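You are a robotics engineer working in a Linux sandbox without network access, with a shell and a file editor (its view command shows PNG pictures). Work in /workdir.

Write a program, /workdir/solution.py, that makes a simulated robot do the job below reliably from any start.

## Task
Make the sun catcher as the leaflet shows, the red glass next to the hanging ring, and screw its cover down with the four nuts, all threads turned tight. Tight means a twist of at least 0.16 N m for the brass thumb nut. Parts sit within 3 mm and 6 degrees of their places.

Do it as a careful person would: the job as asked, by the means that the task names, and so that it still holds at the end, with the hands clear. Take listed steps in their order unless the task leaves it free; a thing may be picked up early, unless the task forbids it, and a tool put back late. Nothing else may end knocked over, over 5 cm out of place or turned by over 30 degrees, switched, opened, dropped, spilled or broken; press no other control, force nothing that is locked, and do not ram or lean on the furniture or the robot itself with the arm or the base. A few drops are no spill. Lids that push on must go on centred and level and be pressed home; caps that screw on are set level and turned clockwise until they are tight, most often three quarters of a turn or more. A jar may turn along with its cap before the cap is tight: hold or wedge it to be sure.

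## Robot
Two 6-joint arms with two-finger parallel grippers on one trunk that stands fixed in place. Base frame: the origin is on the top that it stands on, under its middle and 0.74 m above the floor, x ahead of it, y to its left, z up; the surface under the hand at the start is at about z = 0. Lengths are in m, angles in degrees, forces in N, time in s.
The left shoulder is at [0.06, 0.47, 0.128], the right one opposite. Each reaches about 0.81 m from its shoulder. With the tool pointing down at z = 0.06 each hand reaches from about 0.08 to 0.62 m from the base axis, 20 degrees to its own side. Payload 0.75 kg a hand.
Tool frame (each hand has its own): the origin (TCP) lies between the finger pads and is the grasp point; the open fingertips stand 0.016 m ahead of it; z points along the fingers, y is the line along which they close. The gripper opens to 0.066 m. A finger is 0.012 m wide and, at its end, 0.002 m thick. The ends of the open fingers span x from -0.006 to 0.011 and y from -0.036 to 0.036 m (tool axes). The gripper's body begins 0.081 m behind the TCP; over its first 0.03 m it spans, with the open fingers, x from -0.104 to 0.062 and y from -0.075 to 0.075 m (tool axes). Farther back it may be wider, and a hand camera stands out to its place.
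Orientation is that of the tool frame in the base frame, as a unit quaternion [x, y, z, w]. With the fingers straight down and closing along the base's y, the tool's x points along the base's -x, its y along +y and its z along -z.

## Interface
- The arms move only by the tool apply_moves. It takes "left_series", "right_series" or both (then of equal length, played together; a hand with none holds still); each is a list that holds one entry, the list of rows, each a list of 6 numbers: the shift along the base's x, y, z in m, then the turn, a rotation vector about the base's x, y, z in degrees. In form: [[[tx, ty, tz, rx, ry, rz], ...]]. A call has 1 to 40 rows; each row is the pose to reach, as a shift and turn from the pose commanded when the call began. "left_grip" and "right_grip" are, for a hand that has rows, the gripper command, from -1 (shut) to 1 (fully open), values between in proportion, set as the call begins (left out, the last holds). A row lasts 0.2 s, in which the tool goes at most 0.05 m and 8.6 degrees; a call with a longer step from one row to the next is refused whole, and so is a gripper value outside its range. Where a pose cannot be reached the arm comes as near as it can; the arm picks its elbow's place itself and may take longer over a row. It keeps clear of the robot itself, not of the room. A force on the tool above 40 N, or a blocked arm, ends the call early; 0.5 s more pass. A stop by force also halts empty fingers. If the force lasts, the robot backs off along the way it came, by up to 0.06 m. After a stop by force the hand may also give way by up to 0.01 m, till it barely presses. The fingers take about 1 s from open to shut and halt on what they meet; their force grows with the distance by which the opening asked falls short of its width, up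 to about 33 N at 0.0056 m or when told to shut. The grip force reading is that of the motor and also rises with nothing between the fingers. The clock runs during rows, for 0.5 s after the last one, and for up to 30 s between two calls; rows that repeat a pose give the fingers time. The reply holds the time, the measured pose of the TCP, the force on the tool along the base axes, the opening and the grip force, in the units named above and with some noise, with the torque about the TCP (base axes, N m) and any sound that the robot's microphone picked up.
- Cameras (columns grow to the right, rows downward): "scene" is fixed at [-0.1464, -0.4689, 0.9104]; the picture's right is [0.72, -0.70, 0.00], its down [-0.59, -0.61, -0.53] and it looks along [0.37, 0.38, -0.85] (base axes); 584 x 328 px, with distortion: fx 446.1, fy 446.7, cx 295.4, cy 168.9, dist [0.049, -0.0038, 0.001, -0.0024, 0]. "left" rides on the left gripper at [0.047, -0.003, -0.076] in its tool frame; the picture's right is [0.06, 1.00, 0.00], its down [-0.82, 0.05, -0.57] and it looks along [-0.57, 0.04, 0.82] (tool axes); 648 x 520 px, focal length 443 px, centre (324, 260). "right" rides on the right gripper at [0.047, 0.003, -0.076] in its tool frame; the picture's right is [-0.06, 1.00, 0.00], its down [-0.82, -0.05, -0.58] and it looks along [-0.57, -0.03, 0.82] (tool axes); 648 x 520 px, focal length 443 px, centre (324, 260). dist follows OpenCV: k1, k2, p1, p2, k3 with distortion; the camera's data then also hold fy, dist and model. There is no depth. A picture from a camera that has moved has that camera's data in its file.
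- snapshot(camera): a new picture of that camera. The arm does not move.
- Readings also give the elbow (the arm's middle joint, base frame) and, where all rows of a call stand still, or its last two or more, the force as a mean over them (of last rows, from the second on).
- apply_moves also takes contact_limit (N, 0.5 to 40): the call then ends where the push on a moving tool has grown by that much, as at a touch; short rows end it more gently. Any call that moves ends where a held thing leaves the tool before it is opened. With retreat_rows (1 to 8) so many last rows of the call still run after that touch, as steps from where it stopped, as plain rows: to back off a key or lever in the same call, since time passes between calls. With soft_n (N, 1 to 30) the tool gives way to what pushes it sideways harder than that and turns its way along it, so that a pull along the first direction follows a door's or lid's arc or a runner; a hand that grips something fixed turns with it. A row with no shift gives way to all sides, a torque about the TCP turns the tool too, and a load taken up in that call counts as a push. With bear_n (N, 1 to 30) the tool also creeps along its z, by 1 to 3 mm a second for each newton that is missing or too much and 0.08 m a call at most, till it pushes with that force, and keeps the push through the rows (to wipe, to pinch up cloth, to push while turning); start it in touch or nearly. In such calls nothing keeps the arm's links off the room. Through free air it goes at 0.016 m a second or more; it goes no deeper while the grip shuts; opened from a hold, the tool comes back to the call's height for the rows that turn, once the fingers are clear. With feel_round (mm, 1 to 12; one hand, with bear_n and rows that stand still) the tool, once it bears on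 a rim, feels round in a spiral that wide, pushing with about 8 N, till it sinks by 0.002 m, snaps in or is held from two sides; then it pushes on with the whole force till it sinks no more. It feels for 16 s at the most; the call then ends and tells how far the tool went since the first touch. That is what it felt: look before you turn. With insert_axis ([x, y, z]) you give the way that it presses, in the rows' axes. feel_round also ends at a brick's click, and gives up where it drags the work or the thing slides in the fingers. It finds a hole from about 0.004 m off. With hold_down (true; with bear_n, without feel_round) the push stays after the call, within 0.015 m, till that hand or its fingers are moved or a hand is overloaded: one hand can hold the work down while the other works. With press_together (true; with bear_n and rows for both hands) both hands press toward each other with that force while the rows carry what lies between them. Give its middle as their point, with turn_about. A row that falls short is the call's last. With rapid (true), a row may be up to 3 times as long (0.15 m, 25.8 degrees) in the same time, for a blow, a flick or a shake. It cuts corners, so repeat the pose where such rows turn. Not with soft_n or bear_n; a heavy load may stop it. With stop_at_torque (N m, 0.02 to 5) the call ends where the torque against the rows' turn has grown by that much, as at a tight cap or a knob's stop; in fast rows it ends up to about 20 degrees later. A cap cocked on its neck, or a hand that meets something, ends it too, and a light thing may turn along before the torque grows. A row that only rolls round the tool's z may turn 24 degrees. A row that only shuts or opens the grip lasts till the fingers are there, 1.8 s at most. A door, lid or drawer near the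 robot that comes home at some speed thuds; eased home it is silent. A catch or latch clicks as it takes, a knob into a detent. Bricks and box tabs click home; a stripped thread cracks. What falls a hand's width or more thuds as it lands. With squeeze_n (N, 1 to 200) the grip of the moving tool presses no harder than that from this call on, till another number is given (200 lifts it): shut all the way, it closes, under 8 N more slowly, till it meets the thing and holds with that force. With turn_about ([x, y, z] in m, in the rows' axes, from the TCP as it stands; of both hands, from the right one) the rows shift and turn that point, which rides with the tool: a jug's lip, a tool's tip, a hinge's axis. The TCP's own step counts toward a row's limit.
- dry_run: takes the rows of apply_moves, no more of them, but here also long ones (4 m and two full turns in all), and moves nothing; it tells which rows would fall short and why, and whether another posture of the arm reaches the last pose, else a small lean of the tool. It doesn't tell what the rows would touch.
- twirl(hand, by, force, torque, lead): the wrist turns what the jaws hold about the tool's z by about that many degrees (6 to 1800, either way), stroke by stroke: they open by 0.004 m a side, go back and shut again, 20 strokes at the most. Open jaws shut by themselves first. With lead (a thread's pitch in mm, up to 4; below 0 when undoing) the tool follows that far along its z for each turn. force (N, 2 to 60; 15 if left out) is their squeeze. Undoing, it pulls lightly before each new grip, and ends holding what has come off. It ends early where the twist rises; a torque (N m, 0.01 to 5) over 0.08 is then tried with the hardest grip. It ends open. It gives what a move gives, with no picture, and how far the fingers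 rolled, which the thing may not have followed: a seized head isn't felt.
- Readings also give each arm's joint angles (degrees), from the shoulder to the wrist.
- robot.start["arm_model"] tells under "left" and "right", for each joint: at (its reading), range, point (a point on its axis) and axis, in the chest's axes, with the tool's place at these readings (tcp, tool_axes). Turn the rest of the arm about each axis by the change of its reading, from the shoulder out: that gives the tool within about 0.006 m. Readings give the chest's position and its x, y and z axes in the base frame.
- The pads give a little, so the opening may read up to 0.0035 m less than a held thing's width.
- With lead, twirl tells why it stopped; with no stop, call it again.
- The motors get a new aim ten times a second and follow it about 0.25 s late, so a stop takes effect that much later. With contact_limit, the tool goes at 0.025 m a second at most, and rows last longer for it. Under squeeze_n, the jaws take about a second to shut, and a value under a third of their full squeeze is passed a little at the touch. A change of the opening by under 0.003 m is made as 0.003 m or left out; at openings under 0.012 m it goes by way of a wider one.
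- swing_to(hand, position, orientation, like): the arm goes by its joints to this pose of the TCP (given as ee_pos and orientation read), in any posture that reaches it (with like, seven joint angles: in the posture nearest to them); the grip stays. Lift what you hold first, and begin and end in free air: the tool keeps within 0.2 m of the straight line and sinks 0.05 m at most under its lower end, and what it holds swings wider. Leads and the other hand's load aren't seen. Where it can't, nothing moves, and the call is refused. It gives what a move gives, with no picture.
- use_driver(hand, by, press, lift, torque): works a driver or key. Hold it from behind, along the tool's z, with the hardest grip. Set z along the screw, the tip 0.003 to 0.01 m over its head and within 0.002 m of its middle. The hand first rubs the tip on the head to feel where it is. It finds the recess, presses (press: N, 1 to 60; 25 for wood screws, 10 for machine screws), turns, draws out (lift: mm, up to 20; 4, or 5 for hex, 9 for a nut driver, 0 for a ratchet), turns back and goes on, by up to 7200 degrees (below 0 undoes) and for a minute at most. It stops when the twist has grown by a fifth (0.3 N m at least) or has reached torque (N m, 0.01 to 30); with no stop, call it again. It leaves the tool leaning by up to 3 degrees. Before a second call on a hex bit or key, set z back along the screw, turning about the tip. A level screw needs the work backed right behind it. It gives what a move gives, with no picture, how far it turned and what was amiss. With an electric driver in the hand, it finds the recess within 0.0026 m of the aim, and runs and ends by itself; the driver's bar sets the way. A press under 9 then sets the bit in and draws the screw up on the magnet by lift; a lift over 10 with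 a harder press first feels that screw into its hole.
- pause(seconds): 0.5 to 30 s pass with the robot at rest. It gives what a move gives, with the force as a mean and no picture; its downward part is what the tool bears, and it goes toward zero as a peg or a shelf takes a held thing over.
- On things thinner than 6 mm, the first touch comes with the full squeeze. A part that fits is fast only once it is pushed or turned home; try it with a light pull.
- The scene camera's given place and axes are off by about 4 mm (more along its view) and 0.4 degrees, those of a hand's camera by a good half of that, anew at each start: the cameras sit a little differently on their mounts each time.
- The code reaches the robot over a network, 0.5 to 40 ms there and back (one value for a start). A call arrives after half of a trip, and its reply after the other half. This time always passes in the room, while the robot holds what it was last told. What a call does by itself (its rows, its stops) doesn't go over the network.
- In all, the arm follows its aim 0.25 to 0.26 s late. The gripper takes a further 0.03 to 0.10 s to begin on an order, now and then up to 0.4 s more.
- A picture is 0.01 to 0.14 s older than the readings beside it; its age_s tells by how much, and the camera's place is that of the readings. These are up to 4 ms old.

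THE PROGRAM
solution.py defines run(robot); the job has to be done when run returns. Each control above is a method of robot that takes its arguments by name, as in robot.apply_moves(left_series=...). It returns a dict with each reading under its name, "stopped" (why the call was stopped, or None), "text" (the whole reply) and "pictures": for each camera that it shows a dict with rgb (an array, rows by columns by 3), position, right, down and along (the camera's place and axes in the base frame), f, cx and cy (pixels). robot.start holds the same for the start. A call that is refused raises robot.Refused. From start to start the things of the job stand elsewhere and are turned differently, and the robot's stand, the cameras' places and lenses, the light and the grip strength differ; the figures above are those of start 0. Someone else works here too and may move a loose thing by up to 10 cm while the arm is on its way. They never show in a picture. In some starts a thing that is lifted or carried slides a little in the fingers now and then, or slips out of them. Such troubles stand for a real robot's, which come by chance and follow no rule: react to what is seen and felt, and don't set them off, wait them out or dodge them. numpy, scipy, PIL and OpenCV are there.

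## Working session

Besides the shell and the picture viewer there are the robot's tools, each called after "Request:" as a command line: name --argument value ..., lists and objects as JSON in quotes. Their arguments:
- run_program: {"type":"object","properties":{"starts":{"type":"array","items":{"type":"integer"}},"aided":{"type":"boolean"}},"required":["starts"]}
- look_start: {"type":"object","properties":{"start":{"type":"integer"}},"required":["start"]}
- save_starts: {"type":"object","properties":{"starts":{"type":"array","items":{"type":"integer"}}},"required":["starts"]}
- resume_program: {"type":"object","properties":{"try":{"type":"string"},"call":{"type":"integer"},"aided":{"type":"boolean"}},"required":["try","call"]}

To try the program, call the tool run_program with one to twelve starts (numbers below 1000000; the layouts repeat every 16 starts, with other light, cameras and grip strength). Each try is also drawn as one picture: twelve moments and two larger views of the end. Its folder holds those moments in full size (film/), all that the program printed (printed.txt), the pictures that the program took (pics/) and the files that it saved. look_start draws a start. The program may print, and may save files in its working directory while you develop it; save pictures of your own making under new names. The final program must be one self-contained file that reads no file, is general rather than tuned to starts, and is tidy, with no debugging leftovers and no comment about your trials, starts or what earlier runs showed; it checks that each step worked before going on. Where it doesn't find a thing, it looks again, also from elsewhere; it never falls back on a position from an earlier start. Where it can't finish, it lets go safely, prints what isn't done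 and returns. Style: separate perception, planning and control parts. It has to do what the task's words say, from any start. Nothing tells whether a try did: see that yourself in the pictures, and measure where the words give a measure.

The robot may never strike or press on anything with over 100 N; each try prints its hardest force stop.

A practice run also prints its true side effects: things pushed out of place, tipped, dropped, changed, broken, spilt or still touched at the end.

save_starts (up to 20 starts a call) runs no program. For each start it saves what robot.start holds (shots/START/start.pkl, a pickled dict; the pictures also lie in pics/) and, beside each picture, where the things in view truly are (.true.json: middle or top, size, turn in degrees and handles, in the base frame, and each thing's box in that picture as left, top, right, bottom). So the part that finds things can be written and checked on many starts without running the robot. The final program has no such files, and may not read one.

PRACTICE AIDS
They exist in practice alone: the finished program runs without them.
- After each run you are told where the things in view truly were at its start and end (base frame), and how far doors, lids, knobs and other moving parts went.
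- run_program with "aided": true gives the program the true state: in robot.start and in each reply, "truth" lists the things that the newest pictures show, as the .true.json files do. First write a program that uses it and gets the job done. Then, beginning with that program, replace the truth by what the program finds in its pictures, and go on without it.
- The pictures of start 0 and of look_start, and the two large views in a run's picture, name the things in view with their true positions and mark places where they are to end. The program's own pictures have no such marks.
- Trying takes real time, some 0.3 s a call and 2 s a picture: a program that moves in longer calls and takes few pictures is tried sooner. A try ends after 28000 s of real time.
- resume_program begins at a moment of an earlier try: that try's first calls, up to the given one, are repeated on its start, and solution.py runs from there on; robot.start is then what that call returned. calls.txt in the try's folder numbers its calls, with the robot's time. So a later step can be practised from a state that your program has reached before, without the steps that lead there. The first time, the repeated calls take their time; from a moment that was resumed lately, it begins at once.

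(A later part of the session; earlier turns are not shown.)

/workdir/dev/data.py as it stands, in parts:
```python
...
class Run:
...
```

```bash
cd /workdir; cat dev/harness.py dev/x_trace.py dev/x_res.py dev/build.py dev/ed.py dev/data.py; ls runs
```

```text
# ---------------- dev harness
import pickle as _pk, time as _tm, os as _os, traceback as _tb
np.set_printoptions(linewidth=200, suppress=True, precision=2)
LOG = []
class Logged:
    def __init__(s, robot):
        s._r = robot; s.start = robot.start; s.Refused = robot.Refused; s.n = 0; s.npic = 0
    def __getattr__(s, name):
        def f(**kw):
            o = getattr(s._r, name)(**kw)
            s.n += 1
            c = {k: v for k, v in o.items() if k != 'pictures'}
            c['pictures'] = {k: {a: b for a, b in p.items() if a != 'rgb'} for k, p in o.get('pictures', {}).items()}
            for k in c['pictures']:
                fs = sorted((x for x in _os.listdir('pics') if x.endswith(k + '.png')), key=lambda x: int(x.split('_')[0]))
                c['pictures'][k]['file'] = fs[-1] if fs else None
                o['pictures'][k]['file'] = c['pictures'][k]['file']
            LOG.append(dict(kind='call', name=name, args=kw, reply=c, n=s.n))
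            return o
        return f
def note(kind, **kw): LOG.append(dict(kind=kind, **kw))
def extra(o): return [l for l in o['text'].split('\n') if not l.startswith(('left_', 'right_', 'chest', 'clock')) and 'joints allow' not in l]
_look = Arm.look
def _look2(self):
    v = _look(self)
    v.file = LOG[-1]['reply']['pictures'][self.side]['file']
    note('view', side=self.side, picture=LOG[-1]['reply']['pictures'][self.side], q=self.q.copy(), opening=self.opening, values=self.model.values.copy(), truth=LOG[-1]['reply'].get('truth'), tag=getattr(self, 'tag', ''))
    return v
Arm.look = _look2
_learn = Slack.learn
def _learn2(self, levers, directions, rest):
    note('slack', id=id(self), levers=levers, directions=directions, rest=rest, expected=self.expected(levers, directions)); _learn(self, levers, directions, rest)
Slack.learn = _learn2
_plain_run = globals().get('run')
def run(robot):
    r = Logged(robot)
    try:
        (globals().get('experiment') or _plain_run)(r)
    except Exception:
        _tb.print_exc()
    finally:
        _pk.dump((r.start, LOG), open('log.pkl', 'wb'))
# ---- tracing of the job
U=np.array([1e3]*3+[1/DEG]*3)
_T=open('trace.txt','w');_depth=[0]
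def _calls(): return [e for e in LOG if e['kind']=='call']
def tr(*a):
    c=next((e for e in reversed(LOG) if e['kind']=='call' and 'clock' in e['reply']),None)
    print('%4d %6.1f %s'%((c['n'],c['reply']['clock'],'  '*_depth[0]) if c else (0,0,'')),*a,file=_T,flush=True)
def fmt(x):
    if isinstance(x,Arm): return x.side[0].upper()
    if isinstance(x,Slot): return '%s%d'%(x.kind,x.number)
    if isinstance(x,View): return '#'+getattr(x,'file','?').split('_')[0]
    if isinstance(x,Fit): return 'fit(%s s%.2f v%.2f n%d)'%(fmt(x.place),x.support,x.in_sight,x.count)
    if isinstance(x,np.ndarray):
        if x.shape==(4,4): return '[%.0f %.0f %.0f y%.0f t%.0f]'%(*(x[:3,3]*1e3),yaw_of(x)/DEG,tilt_of(x)/DEG)
        if x.shape==(3,): return '(%.0f %.0f %.0f)'%tuple(x*1e3)
        if x.shape==(6,): return '<%.1f %.1f %.1f|%.1f %.1f %.1f>'%tuple(x*U)
        return ''
    if isinstance(x,tuple) or isinstance(x,list) and x and isinstance(x[0],View): return ' '.join(fmt(y) for y in x)
    if isinstance(x,float): return '%.3f'%x
    if isinstance(x,(str,bool,np.bool_,int)) or x is None: return str(x)
    return ''
def wrap_in(owner,name,nest=False,post=None,args=slice(None)):
    get=(lambda:owner[name]) if isinstance(owner,dict) else (lambda:getattr(owner,name))
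    try: f=get()
    except (KeyError,AttributeError): return
    def g(*a,**k):
        head=name+' '+' '.join(s for s in map(fmt,a[args]) if s)
        if nest: tr(head);_depth[0]+=1
        t=_tm.process_time()
        try: r=f(*a,**k)
        except Trouble as e:
            _depth[0]-=nest;tr('!!',name,e);raise
        _depth[0]-=nest;t=_tm.process_time()-t
        x=post(r,*a,**k) if post else fmt(r)
        if not nest or x not in('None',''): tr(('=' if nest else head+' ->'),x,'cpu%.1f'%t if t>1.5 and not nest else '')
        return r
    if isinstance(owner,dict): owner[name]=g
    else: setattr(owner,name,g)
for n in('get_ready','find_frame','calibrate','seek','examine','take','set_down','bring','confirm','seat_glass','recover','lay_cover','examine_cover','watch_frame','enter','start_nut','screw','tighten','check_glass','inspect'): wrap_in(Job,n,True)
wrap_in(Job,'offset',args=slice(1,2))
[wrap_in(globals(),n,args=slice(0,1),post=lambda r,*a:'%.2f'%r) for n in('hole_evidence','rail_evidence')]
wrap_in(Bench,'sits')
wrap_in(Job,'straddle',args=slice(0,0),post=lambda r,j,a,s,*_:'h %.1f frame %s'%(r*1e3,fmt(j.bench.frame)))
def _truth():
    T=next((e['truth'] for e in reversed(LOG) if e['kind']=='view'),None) or []
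    return ' '.join('%s %s y%.0f t%s'%(t['name'][-3:],(np.array(t['centre'])*1e3).round().astype(int),t['yaw'],t['tilt']) for t in T if 'nut' in t['name'] and t['centre'][2]>.025 or 'cover' in t['name'])
wrap_in(Arm,'roll',args=slice(0,0),post=lambda r,a,by,*_,**k:'%.0f %s q6 %.0f Tz %.2f gf %.0f %s %s'%(by/DEG,r,a.wrist/DEG,a.torque[2],a.reply[a.side+'_grip_force'],' | '.join(extra(a.reply))[-150:],_truth() if k else ''))
for n in('find_solid','find_plate'): wrap_in(globals(),n,args=slice(1,2))
wrap_in(globals(),'link');wrap_in(globals(),'locate_leaflet',args=slice(0,0))
wrap_in(globals(),'refit',args=slice(1,2),post=lambda r,sh,v,g,*a,**k:'%s s%.2f v%.2f'%(fmt(np.r_[(inverse(g)@r.place)[:3,3],rotation_vector(inverse(g)@r.place)]),r.support,r.in_sight))
wrap_in(Calibration,'fit',post=lambda r,*a:'%s miss %s'%(fmt(r[0]),r[1].round(1)))
wrap_in(Arm,'press',post=lambda r,a,*_,**k:'%s F%s'%(' | '.join(extra(a.reply))[-260:].replace('the right tool went since the first touch','').replace('the left tool went since the first touch',''),a.force.round(0)))
wrap_in(Arm,'grip',post=lambda r,a,*_,**k:'%.1f'%(a.opening*1e3))
wrap_in(Arm,'settle',post=lambda r,a,t,*_,**k:'%s %s'%(r,(apply(inverse(t),a.tool[:3,3])*1e3).round(1)),args=slice(0,1))
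def _grasp(r,pl,arm,part,lying,places):
    g=r[0];z=g[:3,2];T=lying@g
    return 'lean %.0f room %.0f stretch %.0f stops %d'%(np.arccos(-z[2])/DEG,pl.room(T)*1e3,pl.stretch(arm,T[:3,3])*1e3,len(r[1]))
wrap_in(Planner,'grasp',post=_grasp,args=slice(1,2))
_track=Bench.track
def _track2(self,view,*a):
    f=self.frame;r=_track(self,view,*a);d=difference(self.frame,f)
    if not r or np.abs(d*U).max()>1.5: tr('track',fmt(view),r,fmt(d))
    return r
Bench.track=_track2
_can=Arm.can_follow
def _can2(self,p):
    r=_can(self,p)
    if not r: tr('dry run refused',LOG[-1]['reply']['text'][:110].replace('\n',' '))
    return r
Arm.can_follow=_can2
_persist=Job.persist
def _persist2(self,step,*slot):
    _persist(self,step,*slot)
    n=_calls()[-1]['n'];r=self.robot
    plain=lambda o,skip=():{k:v for k,v in vars(o).items() if k not in skip}
    B=plain(self.bench,('table_shade','leads','done'))
    _pk.dump(dict(arms=[dict(plain(a,('robot','kin','model','slack','reply')),values=a.model.values,slack_=plain(a.slack)) for a in self.arms],bench=B,
        shade=[self.bench.table_shade[a.model] for a in self.arms],leads=[plain(l) for l in self.bench.leads],done=[(x.kind,x.number) for x in self.bench.done]),open('state_%d.pkl'%n,'wb'))
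    tr('DONE',*map(fmt,slot),'state',n,fmt(self.bench.frame))
Job.persist=_persist2

def restore(robot,run_dir,n):
    robot.start=_pk.load(open('/workdir/runs/%s/log.pkl'%run_dir,'rb'))[0];S=_pk.load(open('/workdir/runs/%s/state_%d.pkl'%(run_dir,n),'rb'))
    job=Job(robot);robot.n=n;job.ready=True
    for a,d,sh in zip(job.arms,S['arms'],S['shade']):
        a.model.values=d.pop('values');a.model.fitted=True;vars(a.slack).update(d.pop('slack_'));vars(a).update(d);job.bench.table_shade[a.model]=sh
    vars(job.bench).update(S['bench']);job.bench.leads=[Lead(**l) for l in S['leads']];job.bench.done=[Slot(*x) for x in S['done']]
    return job
_refit=refit
def refit(shape,views,guess,spread,starts,occluders=()):
    r=_refit(shape,views,guess,spread,starts,occluders);note('fit',files=[v.file for v in views],guess=guess,place=r.place,shape=[k for k,p in PARTS.items() if p.shape is shape]);return r
def experiment(robot):
    job=restore(robot,'019_start3',760)
    b=job.bench
    def nut(arm,s):
        arm.look();T=LOG[-1]['truth'];p=b.position(s)
        n=min((t for t in T if 'nut' in t['name']),key=lambda t:flat_distance(t['centre'],p));c=[t for t in T if 'cover' in t['name']][0]
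        return n['yaw'],'nut %s y%.0f cover y%.0f z%.0f tool-nut %s'%((np.array(n['centre'])*1e3).round(),n['yaw'],c['yaw'],c['centre'][2]*1e3,(apply(inverse(arm.tool),n['centre'])*1e3).round(0))
    def tw(arm): return arm.torque@arm.kin.forward(arm.q)[:3,2]*-1
    def go(s,snug):
        arm=job.planner.arm_for(b.position(s));job.give_way_to(arm)
        (low,high),route=job.planner.sweep(arm,b.position(s));arm.follow(route,opening=NUT_OPENING)
        for _ in range(4*snug):
            if job.stroke(arm,s,low,high-low,False)[1]: break
        return arm
    def regrip(arm,s,pad=3*MM):
        if not arm.synced: arm.sync()
        if arm.wrist>30*DEG: arm.roll(-60*DEG-arm.wrist,20*DEG)
        job.straddle(arm,s,pad);arm.grip(0.0);tr(' gripped',nut(arm,s)[1],'T %.2f'%tw(arm))
    plain=Arm.roll.__closure__
    def step(arm,by):
        whole=np.r_[0,0,0,arm.command[:3,2]*by*DEG];arm.call([np.r_[0,0,0,np.degrees(whole[3:])]]);arm.command=nudged(arm.command,whole)
    def fine(arm,s,by=3,n=9):
        regrip(arm,s);y0=nut(arm,s)[0];still=0
        for i in range(n):
            ts=[]
            for k in range(3): step(arm,by);ts.append(tw(arm))
            arm.call(np.zeros((1,6)));ts.append(tw(arm))
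            y,txt=nut(arm,s);tr('  fine w %.0f'%(arm.wrist/DEG),np.round(ts,2),txt,extra(arm.reply))
            still=still+1 if abs(wrap(y-y0,360))<3 else 0;y0=y
            if still>=2: break
        arm.grip(NUT_OPENING)
    def part(f):
        try: f()
        except Exception as e: tr('EXC',repr(e))
        for a in job.arms:
            if a.tool[2,3]<.07: a.grip(NUT_OPENING);a.rise(.04)
    A,C,B,D=NUT_SLOTS
    def p1(s):
        arm=go(s,1);fine(arm,s)
    def p2():
        arm=go(B,1)
        for th in (.10,.13,.16,.19,.22):
            regrip(arm,B);w=arm.wrist;arm.roll(40*DEG,2*DEG,stop_at_torque=th);tr(' th',th,'went %.0f'%((arm.wrist-w)/DEG));arm.grip(NUT_OPENING)
        tr(nut(arm,B)[1])
    def p3():
        arm=go(D,1);regrip(arm,D,1*MM)
        r=arm.read(robot.twirl(hand=arm.side,by=90,force=30,torque=.2,lead=1));arm.lose_track();tr('twirl',extra(r),'w %.0f'%(arm.wrist/DEG),nut(arm,D)[1])
        arm.grip(NUT_OPENING);fine(arm,D,n=5)
    def p4():
        arm=go(A,0);fine(arm,A,n=5);fine(arm,A,-2,5)
    for f in (lambda:p1(A),lambda:p1(C),p2,p3,p4): part(f)
import sys,glob
s='\n\n'.join(open(f).read().rstrip('\n')+'\n' for f in sorted(glob.glob('/workdir/src/*.py')))
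open('/workdir/dev/lib.py','w').write(s)
if len(sys.argv)>1:
    s+=open('/workdir/dev/harness.py').read()
    for f in sys.argv[1:]:
        if f!='-': s+='\n'+open(f).read()
compile(s,'solution.py','exec')
open('/workdir/solution.py','w').write(s)
def sub(path,*pairs):
    path='/workdir/'+path;s=open(path).read()
    for a,b in pairs:
        assert s.count(a)==1,(path,a,s.count(a));s=s.replace(a,b)
    open(path,'w').write(s)
def between(path,a,b=None):
    s=open('/workdir/'+path).read();i=s.index(a);return s[i:s.index(b,i)] if b else s[i:]
import sys;sys.path.insert(0,'/workdir/dev')
from lib import *
import pickle,time
np.set_printoptions(linewidth=200,suppress=True,precision=2)
U=np.array([1e3]*3+[1/DEG]*3)
class Run:
    def __init__(s,name):
        s.name=name;s.st,s.log=pickle.load(open(f'/workdir/runs/{name}/log.pkl','rb'))
        s.kin={a:Kinematics(s.st,a) for a in('left','right')}
        s.cal={a:Calibration(s.kin[a],s.st['pictures'][a],a) for a in s.kin}
        s.entries=[e for e in s.log if e['kind']=='view']
        s.truth={}
        for e in s.entries:
            for t in e['truth'] or []: s.truth[(t['name'],tuple(t['centre']))]=t
    def view(s,e,logged=False):
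        p=dict(e['picture']);p['rgb']=cv2.imread(f"/workdir/runs/{s.name}/pics/{p['file']}")[...,::-1]
        c=s.cal[e['side']]
        if logged:
            import copy;c=copy.copy(c);c.values=e['values'];c.fitted=bool(np.any(e['values']))
        v=View(p,c,e['q'],e['opening']);v.file=p['file'];v.entry=e;return v
    def views(s,side=None,tag=None,logged=False): return [s.view(e,logged) for e in s.entries if side in(None,e['side']) and tag in(None,e['tag'])]
    def byfile(s,n): return [s.view(e,True) for e in s.entries if int(e['picture']['file'].split('_')[0])==n][0]
    def things(s,word): return [t for k,t in s.truth.items() if word in k[0]]
def draw(view,items,sc=2,mask=True,crop=None):
    im=cv2.resize(view.rgb[...,::-1].astype(np.uint8),None,fx=sc,fy=sc,interpolation=cv2.INTER_CUBIC)
    P=lambda X:np.round(((view.project(X)+.5)*sc-.5)*16).clip(-1e6,1e6).astype(np.int32)
    for shape,place in items:
        E=shape.edges(apply(inverse(place),view.eye)) if hasattr(shape,'edges') else shape
        cv2.polylines(im,list(P(apply(place,E))),False,(255,255,0),1,cv2.LINE_AA,4)
    if mask:
        cs,_=cv2.findContours(view.fingers,cv2.RETR_LIST,cv2.CHAIN_APPROX_SIMPLE)
        cv2.polylines(im,[(c*sc).astype(np.int32) for c in cs],True,(255,0,255),1)
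    if crop is not None:
        (u,v),r=crop;im=cv2.getRectSubPix(im,(int(2*r*sc),int(2*r*sc)),(float(u*sc),float(v*sc)))
    cv2.putText(im,view.file[:-4],(4,14),0,.45,(255,0,255),1)
    return im
def montage(path,ims,cols):
    h=max(i.shape[0] for i in ims);w=max(i.shape[1] for i in ims);rows=-(-len(ims)//cols);c=np.zeros((rows*h,cols*w,3),np.uint8)
    for k,i in enumerate(ims): c[k//cols*h:k//cols*h+i.shape[0],k%cols*w:k%cols*w+i.shape[1]]=i
    cv2.imwrite(path,c)
SETS=['008_start3','009_start1','009_start2','009_start4','009_start5']
002_start1
003_start0
004_start0
005_start0
006_start0
007_start0
008_start3
009_start1
009_start2
009_start4
009_start5
010_start1
010_start3
011_start1
011_start3
012_start1
012_start3
013_start3
014_start3
015_start3
016_start3
017_start3
018_start3
019_start3
020_start3
```

```bash
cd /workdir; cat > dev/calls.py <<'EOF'
import sys;sys.path.insert(0,'/workdir/dev')
from data import *
r=Run(sys.argv[1]);a,b=int(sys.argv[2]),int(sys.argv[3])
for e in r.log:
    if e['kind']!='call' or not a<=e['n']<=b: continue
    k=e['args'];o=e['reply']
    side='left' if 'left_series' in k or k.get('hand')=='left' or k.get('camera')=='left' else 'right'
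    rows=k.get(side+'_series',[[]])[0]
    opts={x:y for x,y in k.items() if 'series' not in x and x not in('hand','camera','like','position','orientation')}
    last=np.array(rows[-1])*[1e3,1e3,1e3,1,1,1] if rows else ''
    if e['name']=='dry_run': continue
    print(e['n'],e['name'][:5],side[0],len(rows),last,opts,'t%.1f'%o.get('clock',0),'p',(np.array(o.get(side+'_ee_pos',[0]*3))*1e3).round(1),'q',np.array(o.get(side+'_joint angles',[0]*7))[[0,1,3,4,5,6]],'F',o.get(side+'_wrist_force'),'T',o.get(side+'_ft_torque'),'w',o.get(side+'_grip_width'),o.get('stopped') or '')
EOF
python dev/calls.py 020_start3 880 912
```

```text
880 apply l 1 [ 0.    0.    0.   -0.11 -0.2  -2.99] {} t1352.2 p [371.2  57.4  49.4] q [51.4 37.1 69.   4.2 74.  10. ] F [2.3, -5.0, -0.3] T [0.16, 0.03, 0.3] w 0.0218 
881 apply l 1 [0. 0. 0. 0. 0. 0.] {} t1352.9 p [371.2  57.4  49.4] q [51.4 37.1 69.   4.2 74.   9.7] F [3.4, -4.9, -0.5] T [0.08, 0.08, 0.24] w 0.0218 
882 snaps l 0  {} t0.0 p [0. 0. 0.] q [0 0 0 0 0 0] F None T None w None 
883 apply l 1 [ 0.    0.    0.   -0.11 -0.2  -2.99] {} t1353.6 p [371.1  57.3  49.4] q [51.4 37.1 69.   4.2 74.   6.8] F [1.2, -3.1, -0.4] T [0.15, 0.04, 0.28] w 0.0218 
884 apply l 1 [ 0.    0.    0.   -0.11 -0.2  -2.99] {} t1354.3 p [370.8  57.4  49.3] q [51.4 37.1 69.   4.3 74.   3.7] F [1.0, -3.3, 0.2] T [0.07, 0.02, 0.28] w 0.0218 
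885 apply l 1 [ 0.    0.    0.   -0.11 -0.2  -2.99] {} t1355.1 p [370.6  57.5  49.3] q [51.4 37.1 69.   4.3 74.1  0.8] F [1.3, -3.3, 0.0] T [0.15, -0.01, 0.23] w 0.0218 
886 apply l 1 [0. 0. 0. 0. 0. 0.] {} t1355.8 p [370.6  57.5  49.4] q [51.4 37.1 69.   4.3 74.1  0.6] F [2.0, -3.2, -0.1] T [0.08, 0.1, 0.22] w 0.0218 
887 snaps l 0  {} t0.0 p [0. 0. 0.] q [0 0 0 0 0 0] F None T None w None 
888 apply l 2 [0. 0. 0. 0. 0. 0.] {'left_grip': 0.2727272727272727} t1357.1 p [369.9  58.7  49.7] q [51.4 37.  69.   4.1 74.6  0.4] F [-4.0, 4.1, -2.5] T [-0.08, -0.01, 0.13] w 0.0418 
889 apply l 2 [0. 0. 0. 0. 0. 0.] {'left_grip': 0.2727272727272727} t1358.0 p [370.   58.7  49.8] q [51.4 37.  69.   4.1 74.6  0.4] F [-3.1, 3.2, -2.7] T [-0.11, 0.0, 0.13] w 0.0418 
890 apply l 4 [ 0.  0. 40.  0.  0.  0.] {} t1359.4 p [370.3  58.6  80.3] q [51.4 36.2 64.4  4.  80.8  0.3] F [1.0, -0.8, -5.0] T [-0.11, -0.02, -0.01] w 0.0418 
892 swing l 0  {} t1360.2 p [371.2  57.7  80.6] q [51.4 36.2 64.4  4.  80.6  0.3] F [6.1, -8.3, 0.4] T [0.01, 0.09, 0.02] w 0.0418 
893 apply l 15 [-76.15 281.62  81.57  -0.75  -0.87  14.15] {} t1363.7 p [296.3 335.9 171.8] q [ 26.5 -15.3 117.2   4.3  78.2 -10.9] F [6.4, -3.8, 0.8] T [0.01, -0.14, 0.12] w 0.0418 
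895 apply r 28 [ 43.82 272.93 -96.02   1.26  -9.1  178.79] {'right_grip': 0.2727272727272727} t1370.0 p [341.1 -69.5  69.5] q [  53.9   29.8   77.5    2.5   72.1 -159.2] F [-6.7, -9.6, -1.2] T [-0.03, -0.09, -0.06] w 0.0423 
896 apply r 4 [-2.22 10.88 -3.35  0.1  -0.28  6.37] {'right_grip': 0.2727272727272727} t1371.3 p [339.6 -58.2  66.2] q [  54.9   31.7   74.9    2.4   72.8 -164.7] F [-7.3, -10.8, -0.2] T [0.09, -0.06, -0.09] w 0.0423 
897 snaps r 0  {} t0.0 p [0. 0. 0.] q [0 0 0 0 0 0] F None T None w None 
898 apply r 5 [  2.94  -5.89 -24.16  -0.54   0.44  -1.  ] {} t1372.9 p [339.9 -58.6  46.6] q [  54.9   32.8   77.     2.4   69.5 -164.6] F [-2.0, 0.1, 3.1] T [-0.12, -0.03, 0.08] w 0.0423 
899 apply r 2 [0. 0. 0. 0. 0. 0.] {'right_grip': -1.0} t1374.2 p [340.1 -59.3  45.6] q [  54.8   32.9   77.     2.5   69.5 -164.6] F [-1.7, -2.1, 3.5] T [-0.04, -0.13, 0.04] w 0.0212 
900 apply r 34 [  -0.     -0.     -0.92   -7.98   13.38 -329.63] {'stop_at_torque': 0.07} t1384.3 p [340.1 -61.1  44.8] q [ 54.5  33.2  76.7   2.9  70.2 164.8] F [0.1, 0.3, 6.0] T [0.02, 0.33, 0.1] w 0.0214 
901 apply r 2 [0. 0. 0. 0. 0. 0.] {'right_grip': 0.2727272727272727} t1385.5 p [343.9 -60.6  44. ] q [ 54.3  33.2  76.9   2.7  69.3 164.9] F [0.0, -2.5, 3.5] T [0.09, -0.13, 0.05] w 0.0423 
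902 apply r 17 [ -0.    -0.    -0.     7.98 -13.37 329.52] {} t1389.4 p [350.2 -66.6  42.3] q [  53.5   33.3   77.     2.1   69.4 -163.8] F [-1.3, -5.2, 0.9] T [0.05, -0.09, -0.04] w 0.0421 
903 snaps r 0  {} t0.0 p [0. 0. 0.] q [0 0 0 0 0 0] F None T None w None 
904 apply r 2 [0. 0. 0. 0. 0. 0.] {'right_grip': 0.2727272727272727} t1390.4 p [349.9 -66.7  42.2] q [  53.5   33.3   77.     2.1   69.5 -164.1] F [-0.3, -3.9, 1.5] T [0.1, -0.08, -0.08] w 0.0421 
905 apply r 4 [ 0.  0. 40.  0.  0.  0.] {} t1391.7 p [341.4 -65.   67.6] q [  54.2   32.1   74.     2.4   75.3 -164.4] F [0.4, -0.5, -4.2] T [0.02, -0.09, 0.02] w 0.0425 
907 swing r 0  {} t1392.5 p [341.7 -64.2  68.7] q [  54.2   32.1   73.8    2.5   75.4 -164.4] F [2.6, 4.5, -0.3] T [-0.08, -0.05, -0.04] w 0.0425 
908 apply r 28 [ -40.22 -268.26   91.67   -2.65    6.87 -177.68] {} t1398.7 p [ 303.9 -328.4  167.9] q [ 28.5 -13.7 116.4   2.4  76.7 -12.9] F [6.7, 5.1, 0.3] T [0.12, -0.05, 0.06] w 0.0425 
909 apply r 4 [-4.58 -7.44  3.22  0.02  0.24 -6.32] {} t1400.0 p [ 298.7 -336.5  171.4] q [ 27.5 -15.2 117.2   2.4  77.7  -7.3] F [6.1, 3.7, 1.8] T [0.08, -0.08, 0.09] w 0.0425 
911 apply l 25 [ -44.02 -260.97 -102.28    5.53    9.06  140.74] {'left_grip': 0.2727272727272727} t1405.7 p [252.3  81.7  67.7] q [ 61.9  20.3  93.7   4.1  66.3 164.8] F [-3.8, 9.1, 0.5] T [-0.14, -0.02, -0.08] w 0.0418 
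912 snaps l 0  {} t0.0 p [0. 0. 0.] q [0 0 0 0 0 0] F None T None w None 
```

```bash
cd /workdir; grep -E "fine|gripped|roll|th " runs/020_start3/trace.txt | cut -c1-230 | head -70; tail -c 1500 runs/020_start3/printed.txt; ls runs/020_start3
```

```text
 770 1244.7  roll  -> 330 True q6 165 Tz 0.18 gf 34  ver [305  13  24] y-101 t0 nut [235 -34  35] y-21 t0 nut [374  58  35] y177 t0 nut [350 -57  35] y-94 t0 
 772 1250.0  roll  -> -330 True q6 -164 Tz -0.06 gf 0   
 776 1258.2  roll  -> 330 False q6 26 Tz -0.17 gf 33 stopped in row 21 (right hand): the torque grew by the amount asked; the commanded pose is now the measured one ver [302  12  24] y-101 t0 nut [233 -35  34] y8 t0 nut [371  57  
 781 1262.3   gripped nut [230. -36.  33.] y178 cover y-102 z25 tool-nut [ 0. -1. 15.] T 0.05
 787 1265.5    fine w 34 [0.28 0.33 0.37 0.26] nut [230. -36.  33.] y171 cover y-102 z25 tool-nut [ 0. -1. 15.] []
 792 1268.4    fine w 43 [0.35 0.43 0.35 0.26] nut [230. -35.  33.] y165 cover y-102 z25 tool-nut [ 0. -0. 15.] []
 797 1271.3    fine w 52 [0.33 0.36 0.37 0.31] nut [230. -35.  33.] y161 cover y-102 z25 tool-nut [ 1.  0. 15.] []
 802 1274.4    fine w 61 [0.36 0.41 0.33 0.31] nut [230. -35.  33.] y158 cover y-102 z25 tool-nut [ 2.  1. 15.] []
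 807 1277.3    fine w 70 [0.27 0.26 0.06 0.03] nut [230. -35.  33.] y158 cover y-103 z24 tool-nut [ 4.  1. 15.] []
 812 1280.3    fine w 79 [0.31 0.42 0.47 0.28] nut [229. -34.  33.] y156 cover y-103 z24 tool-nut [ 5.  1. 15.] []
 827 1311.7  roll  -> 330 True q6 165 Tz 0.24 gf 34  ver [299  11  25] y-103 t1 nut [256  81  35] y-6 t0 nut [229 -34  33] y156 t0 nut [370  54  35] y176 t0 nut [344 -60  35] y-96 t0 
 829 1317.0  roll  -> -330 True q6 -164 Tz -0.10 gf 0   
 833 1323.9  roll  -> 330 False q6 -81 Tz -0.24 gf 33 stopped in row 10 (left hand): the torque grew by the amount asked; the commanded pose is now the measured one ver [299  10  24] y-104 t0 nut [255  81  35] y-6 t0 nut [228 -34 
 840 1329.7   gripped nut [369.  54.  34.] y125 cover y-104 z24 tool-nut [ 2. -2. 14.] T -0.02
 846 1332.6    fine w -73 [0.21 0.31 0.3  0.21] nut [369.  54.  34.] y117 cover y-104 z24 tool-nut [ 2. -2. 14.] []
 851 1335.5    fine w -63 [0.32 0.27 0.31 0.2 ] nut [369.  55.  34.] y108 cover y-104 z24 tool-nut [ 1. -1. 14.] []
 856 1338.4    fine w -55 [0.3  0.25 0.3  0.24] nut [369.  55.  34.] y99 cover y-103 z24 tool-nut [ 1. -1. 14.] []
 861 1341.3    fine w -46 [0.28 0.25 0.24 0.21] nut [369.  55.  34.] y90 cover y-103 z24 tool-nut [ 1. -1. 14.] []
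 866 1344.2    fine w -37 [0.29 0.26 0.25 0.24] nut [369.  56.  34.] y81 cover y-103 z24 tool-nut [ 1.  0. 14.] []
 871 1347.1    fine w -28 [0.27 0.32 0.27 0.22] nut [369.  56.  34.] y72 cover y-103 z24 tool-nut [ 1.  1. 14.] []
 876 1350.0    fine w -19 [0.28 0.26 0.31 0.25] nut [369.  56.  34.] y63 cover y-103 z24 tool-nut [ 1.  1. 14.] []
 881 1352.9    fine w -10 [0.3  0.32 0.31 0.25] nut [369.  56.  33.] y54 cover y-103 z24 tool-nut [ 2.  1. 15.] []
 886 1355.8    fine w -1 [0.29 0.28 0.24 0.23] nut [369.  56.  33.] y47 cover y-103 z24 tool-nut [ 2.  1. 15.] []
 900 1384.3  roll  -> 330 True q6 165 Tz 0.10 gf 33  ver [299  12  24] y-103 t0 nut [229 -33  33] y156 t0 nut [369  56  33] y47 t0 nut [343 -59  35] y-95 t0 
 902 1389.4  roll  -> -330 True q6 -164 Tz -0.04 gf 0   
calls.txt
film
film.png
log.pkl
pics
printed.txt
solution.py
trace.txt
```

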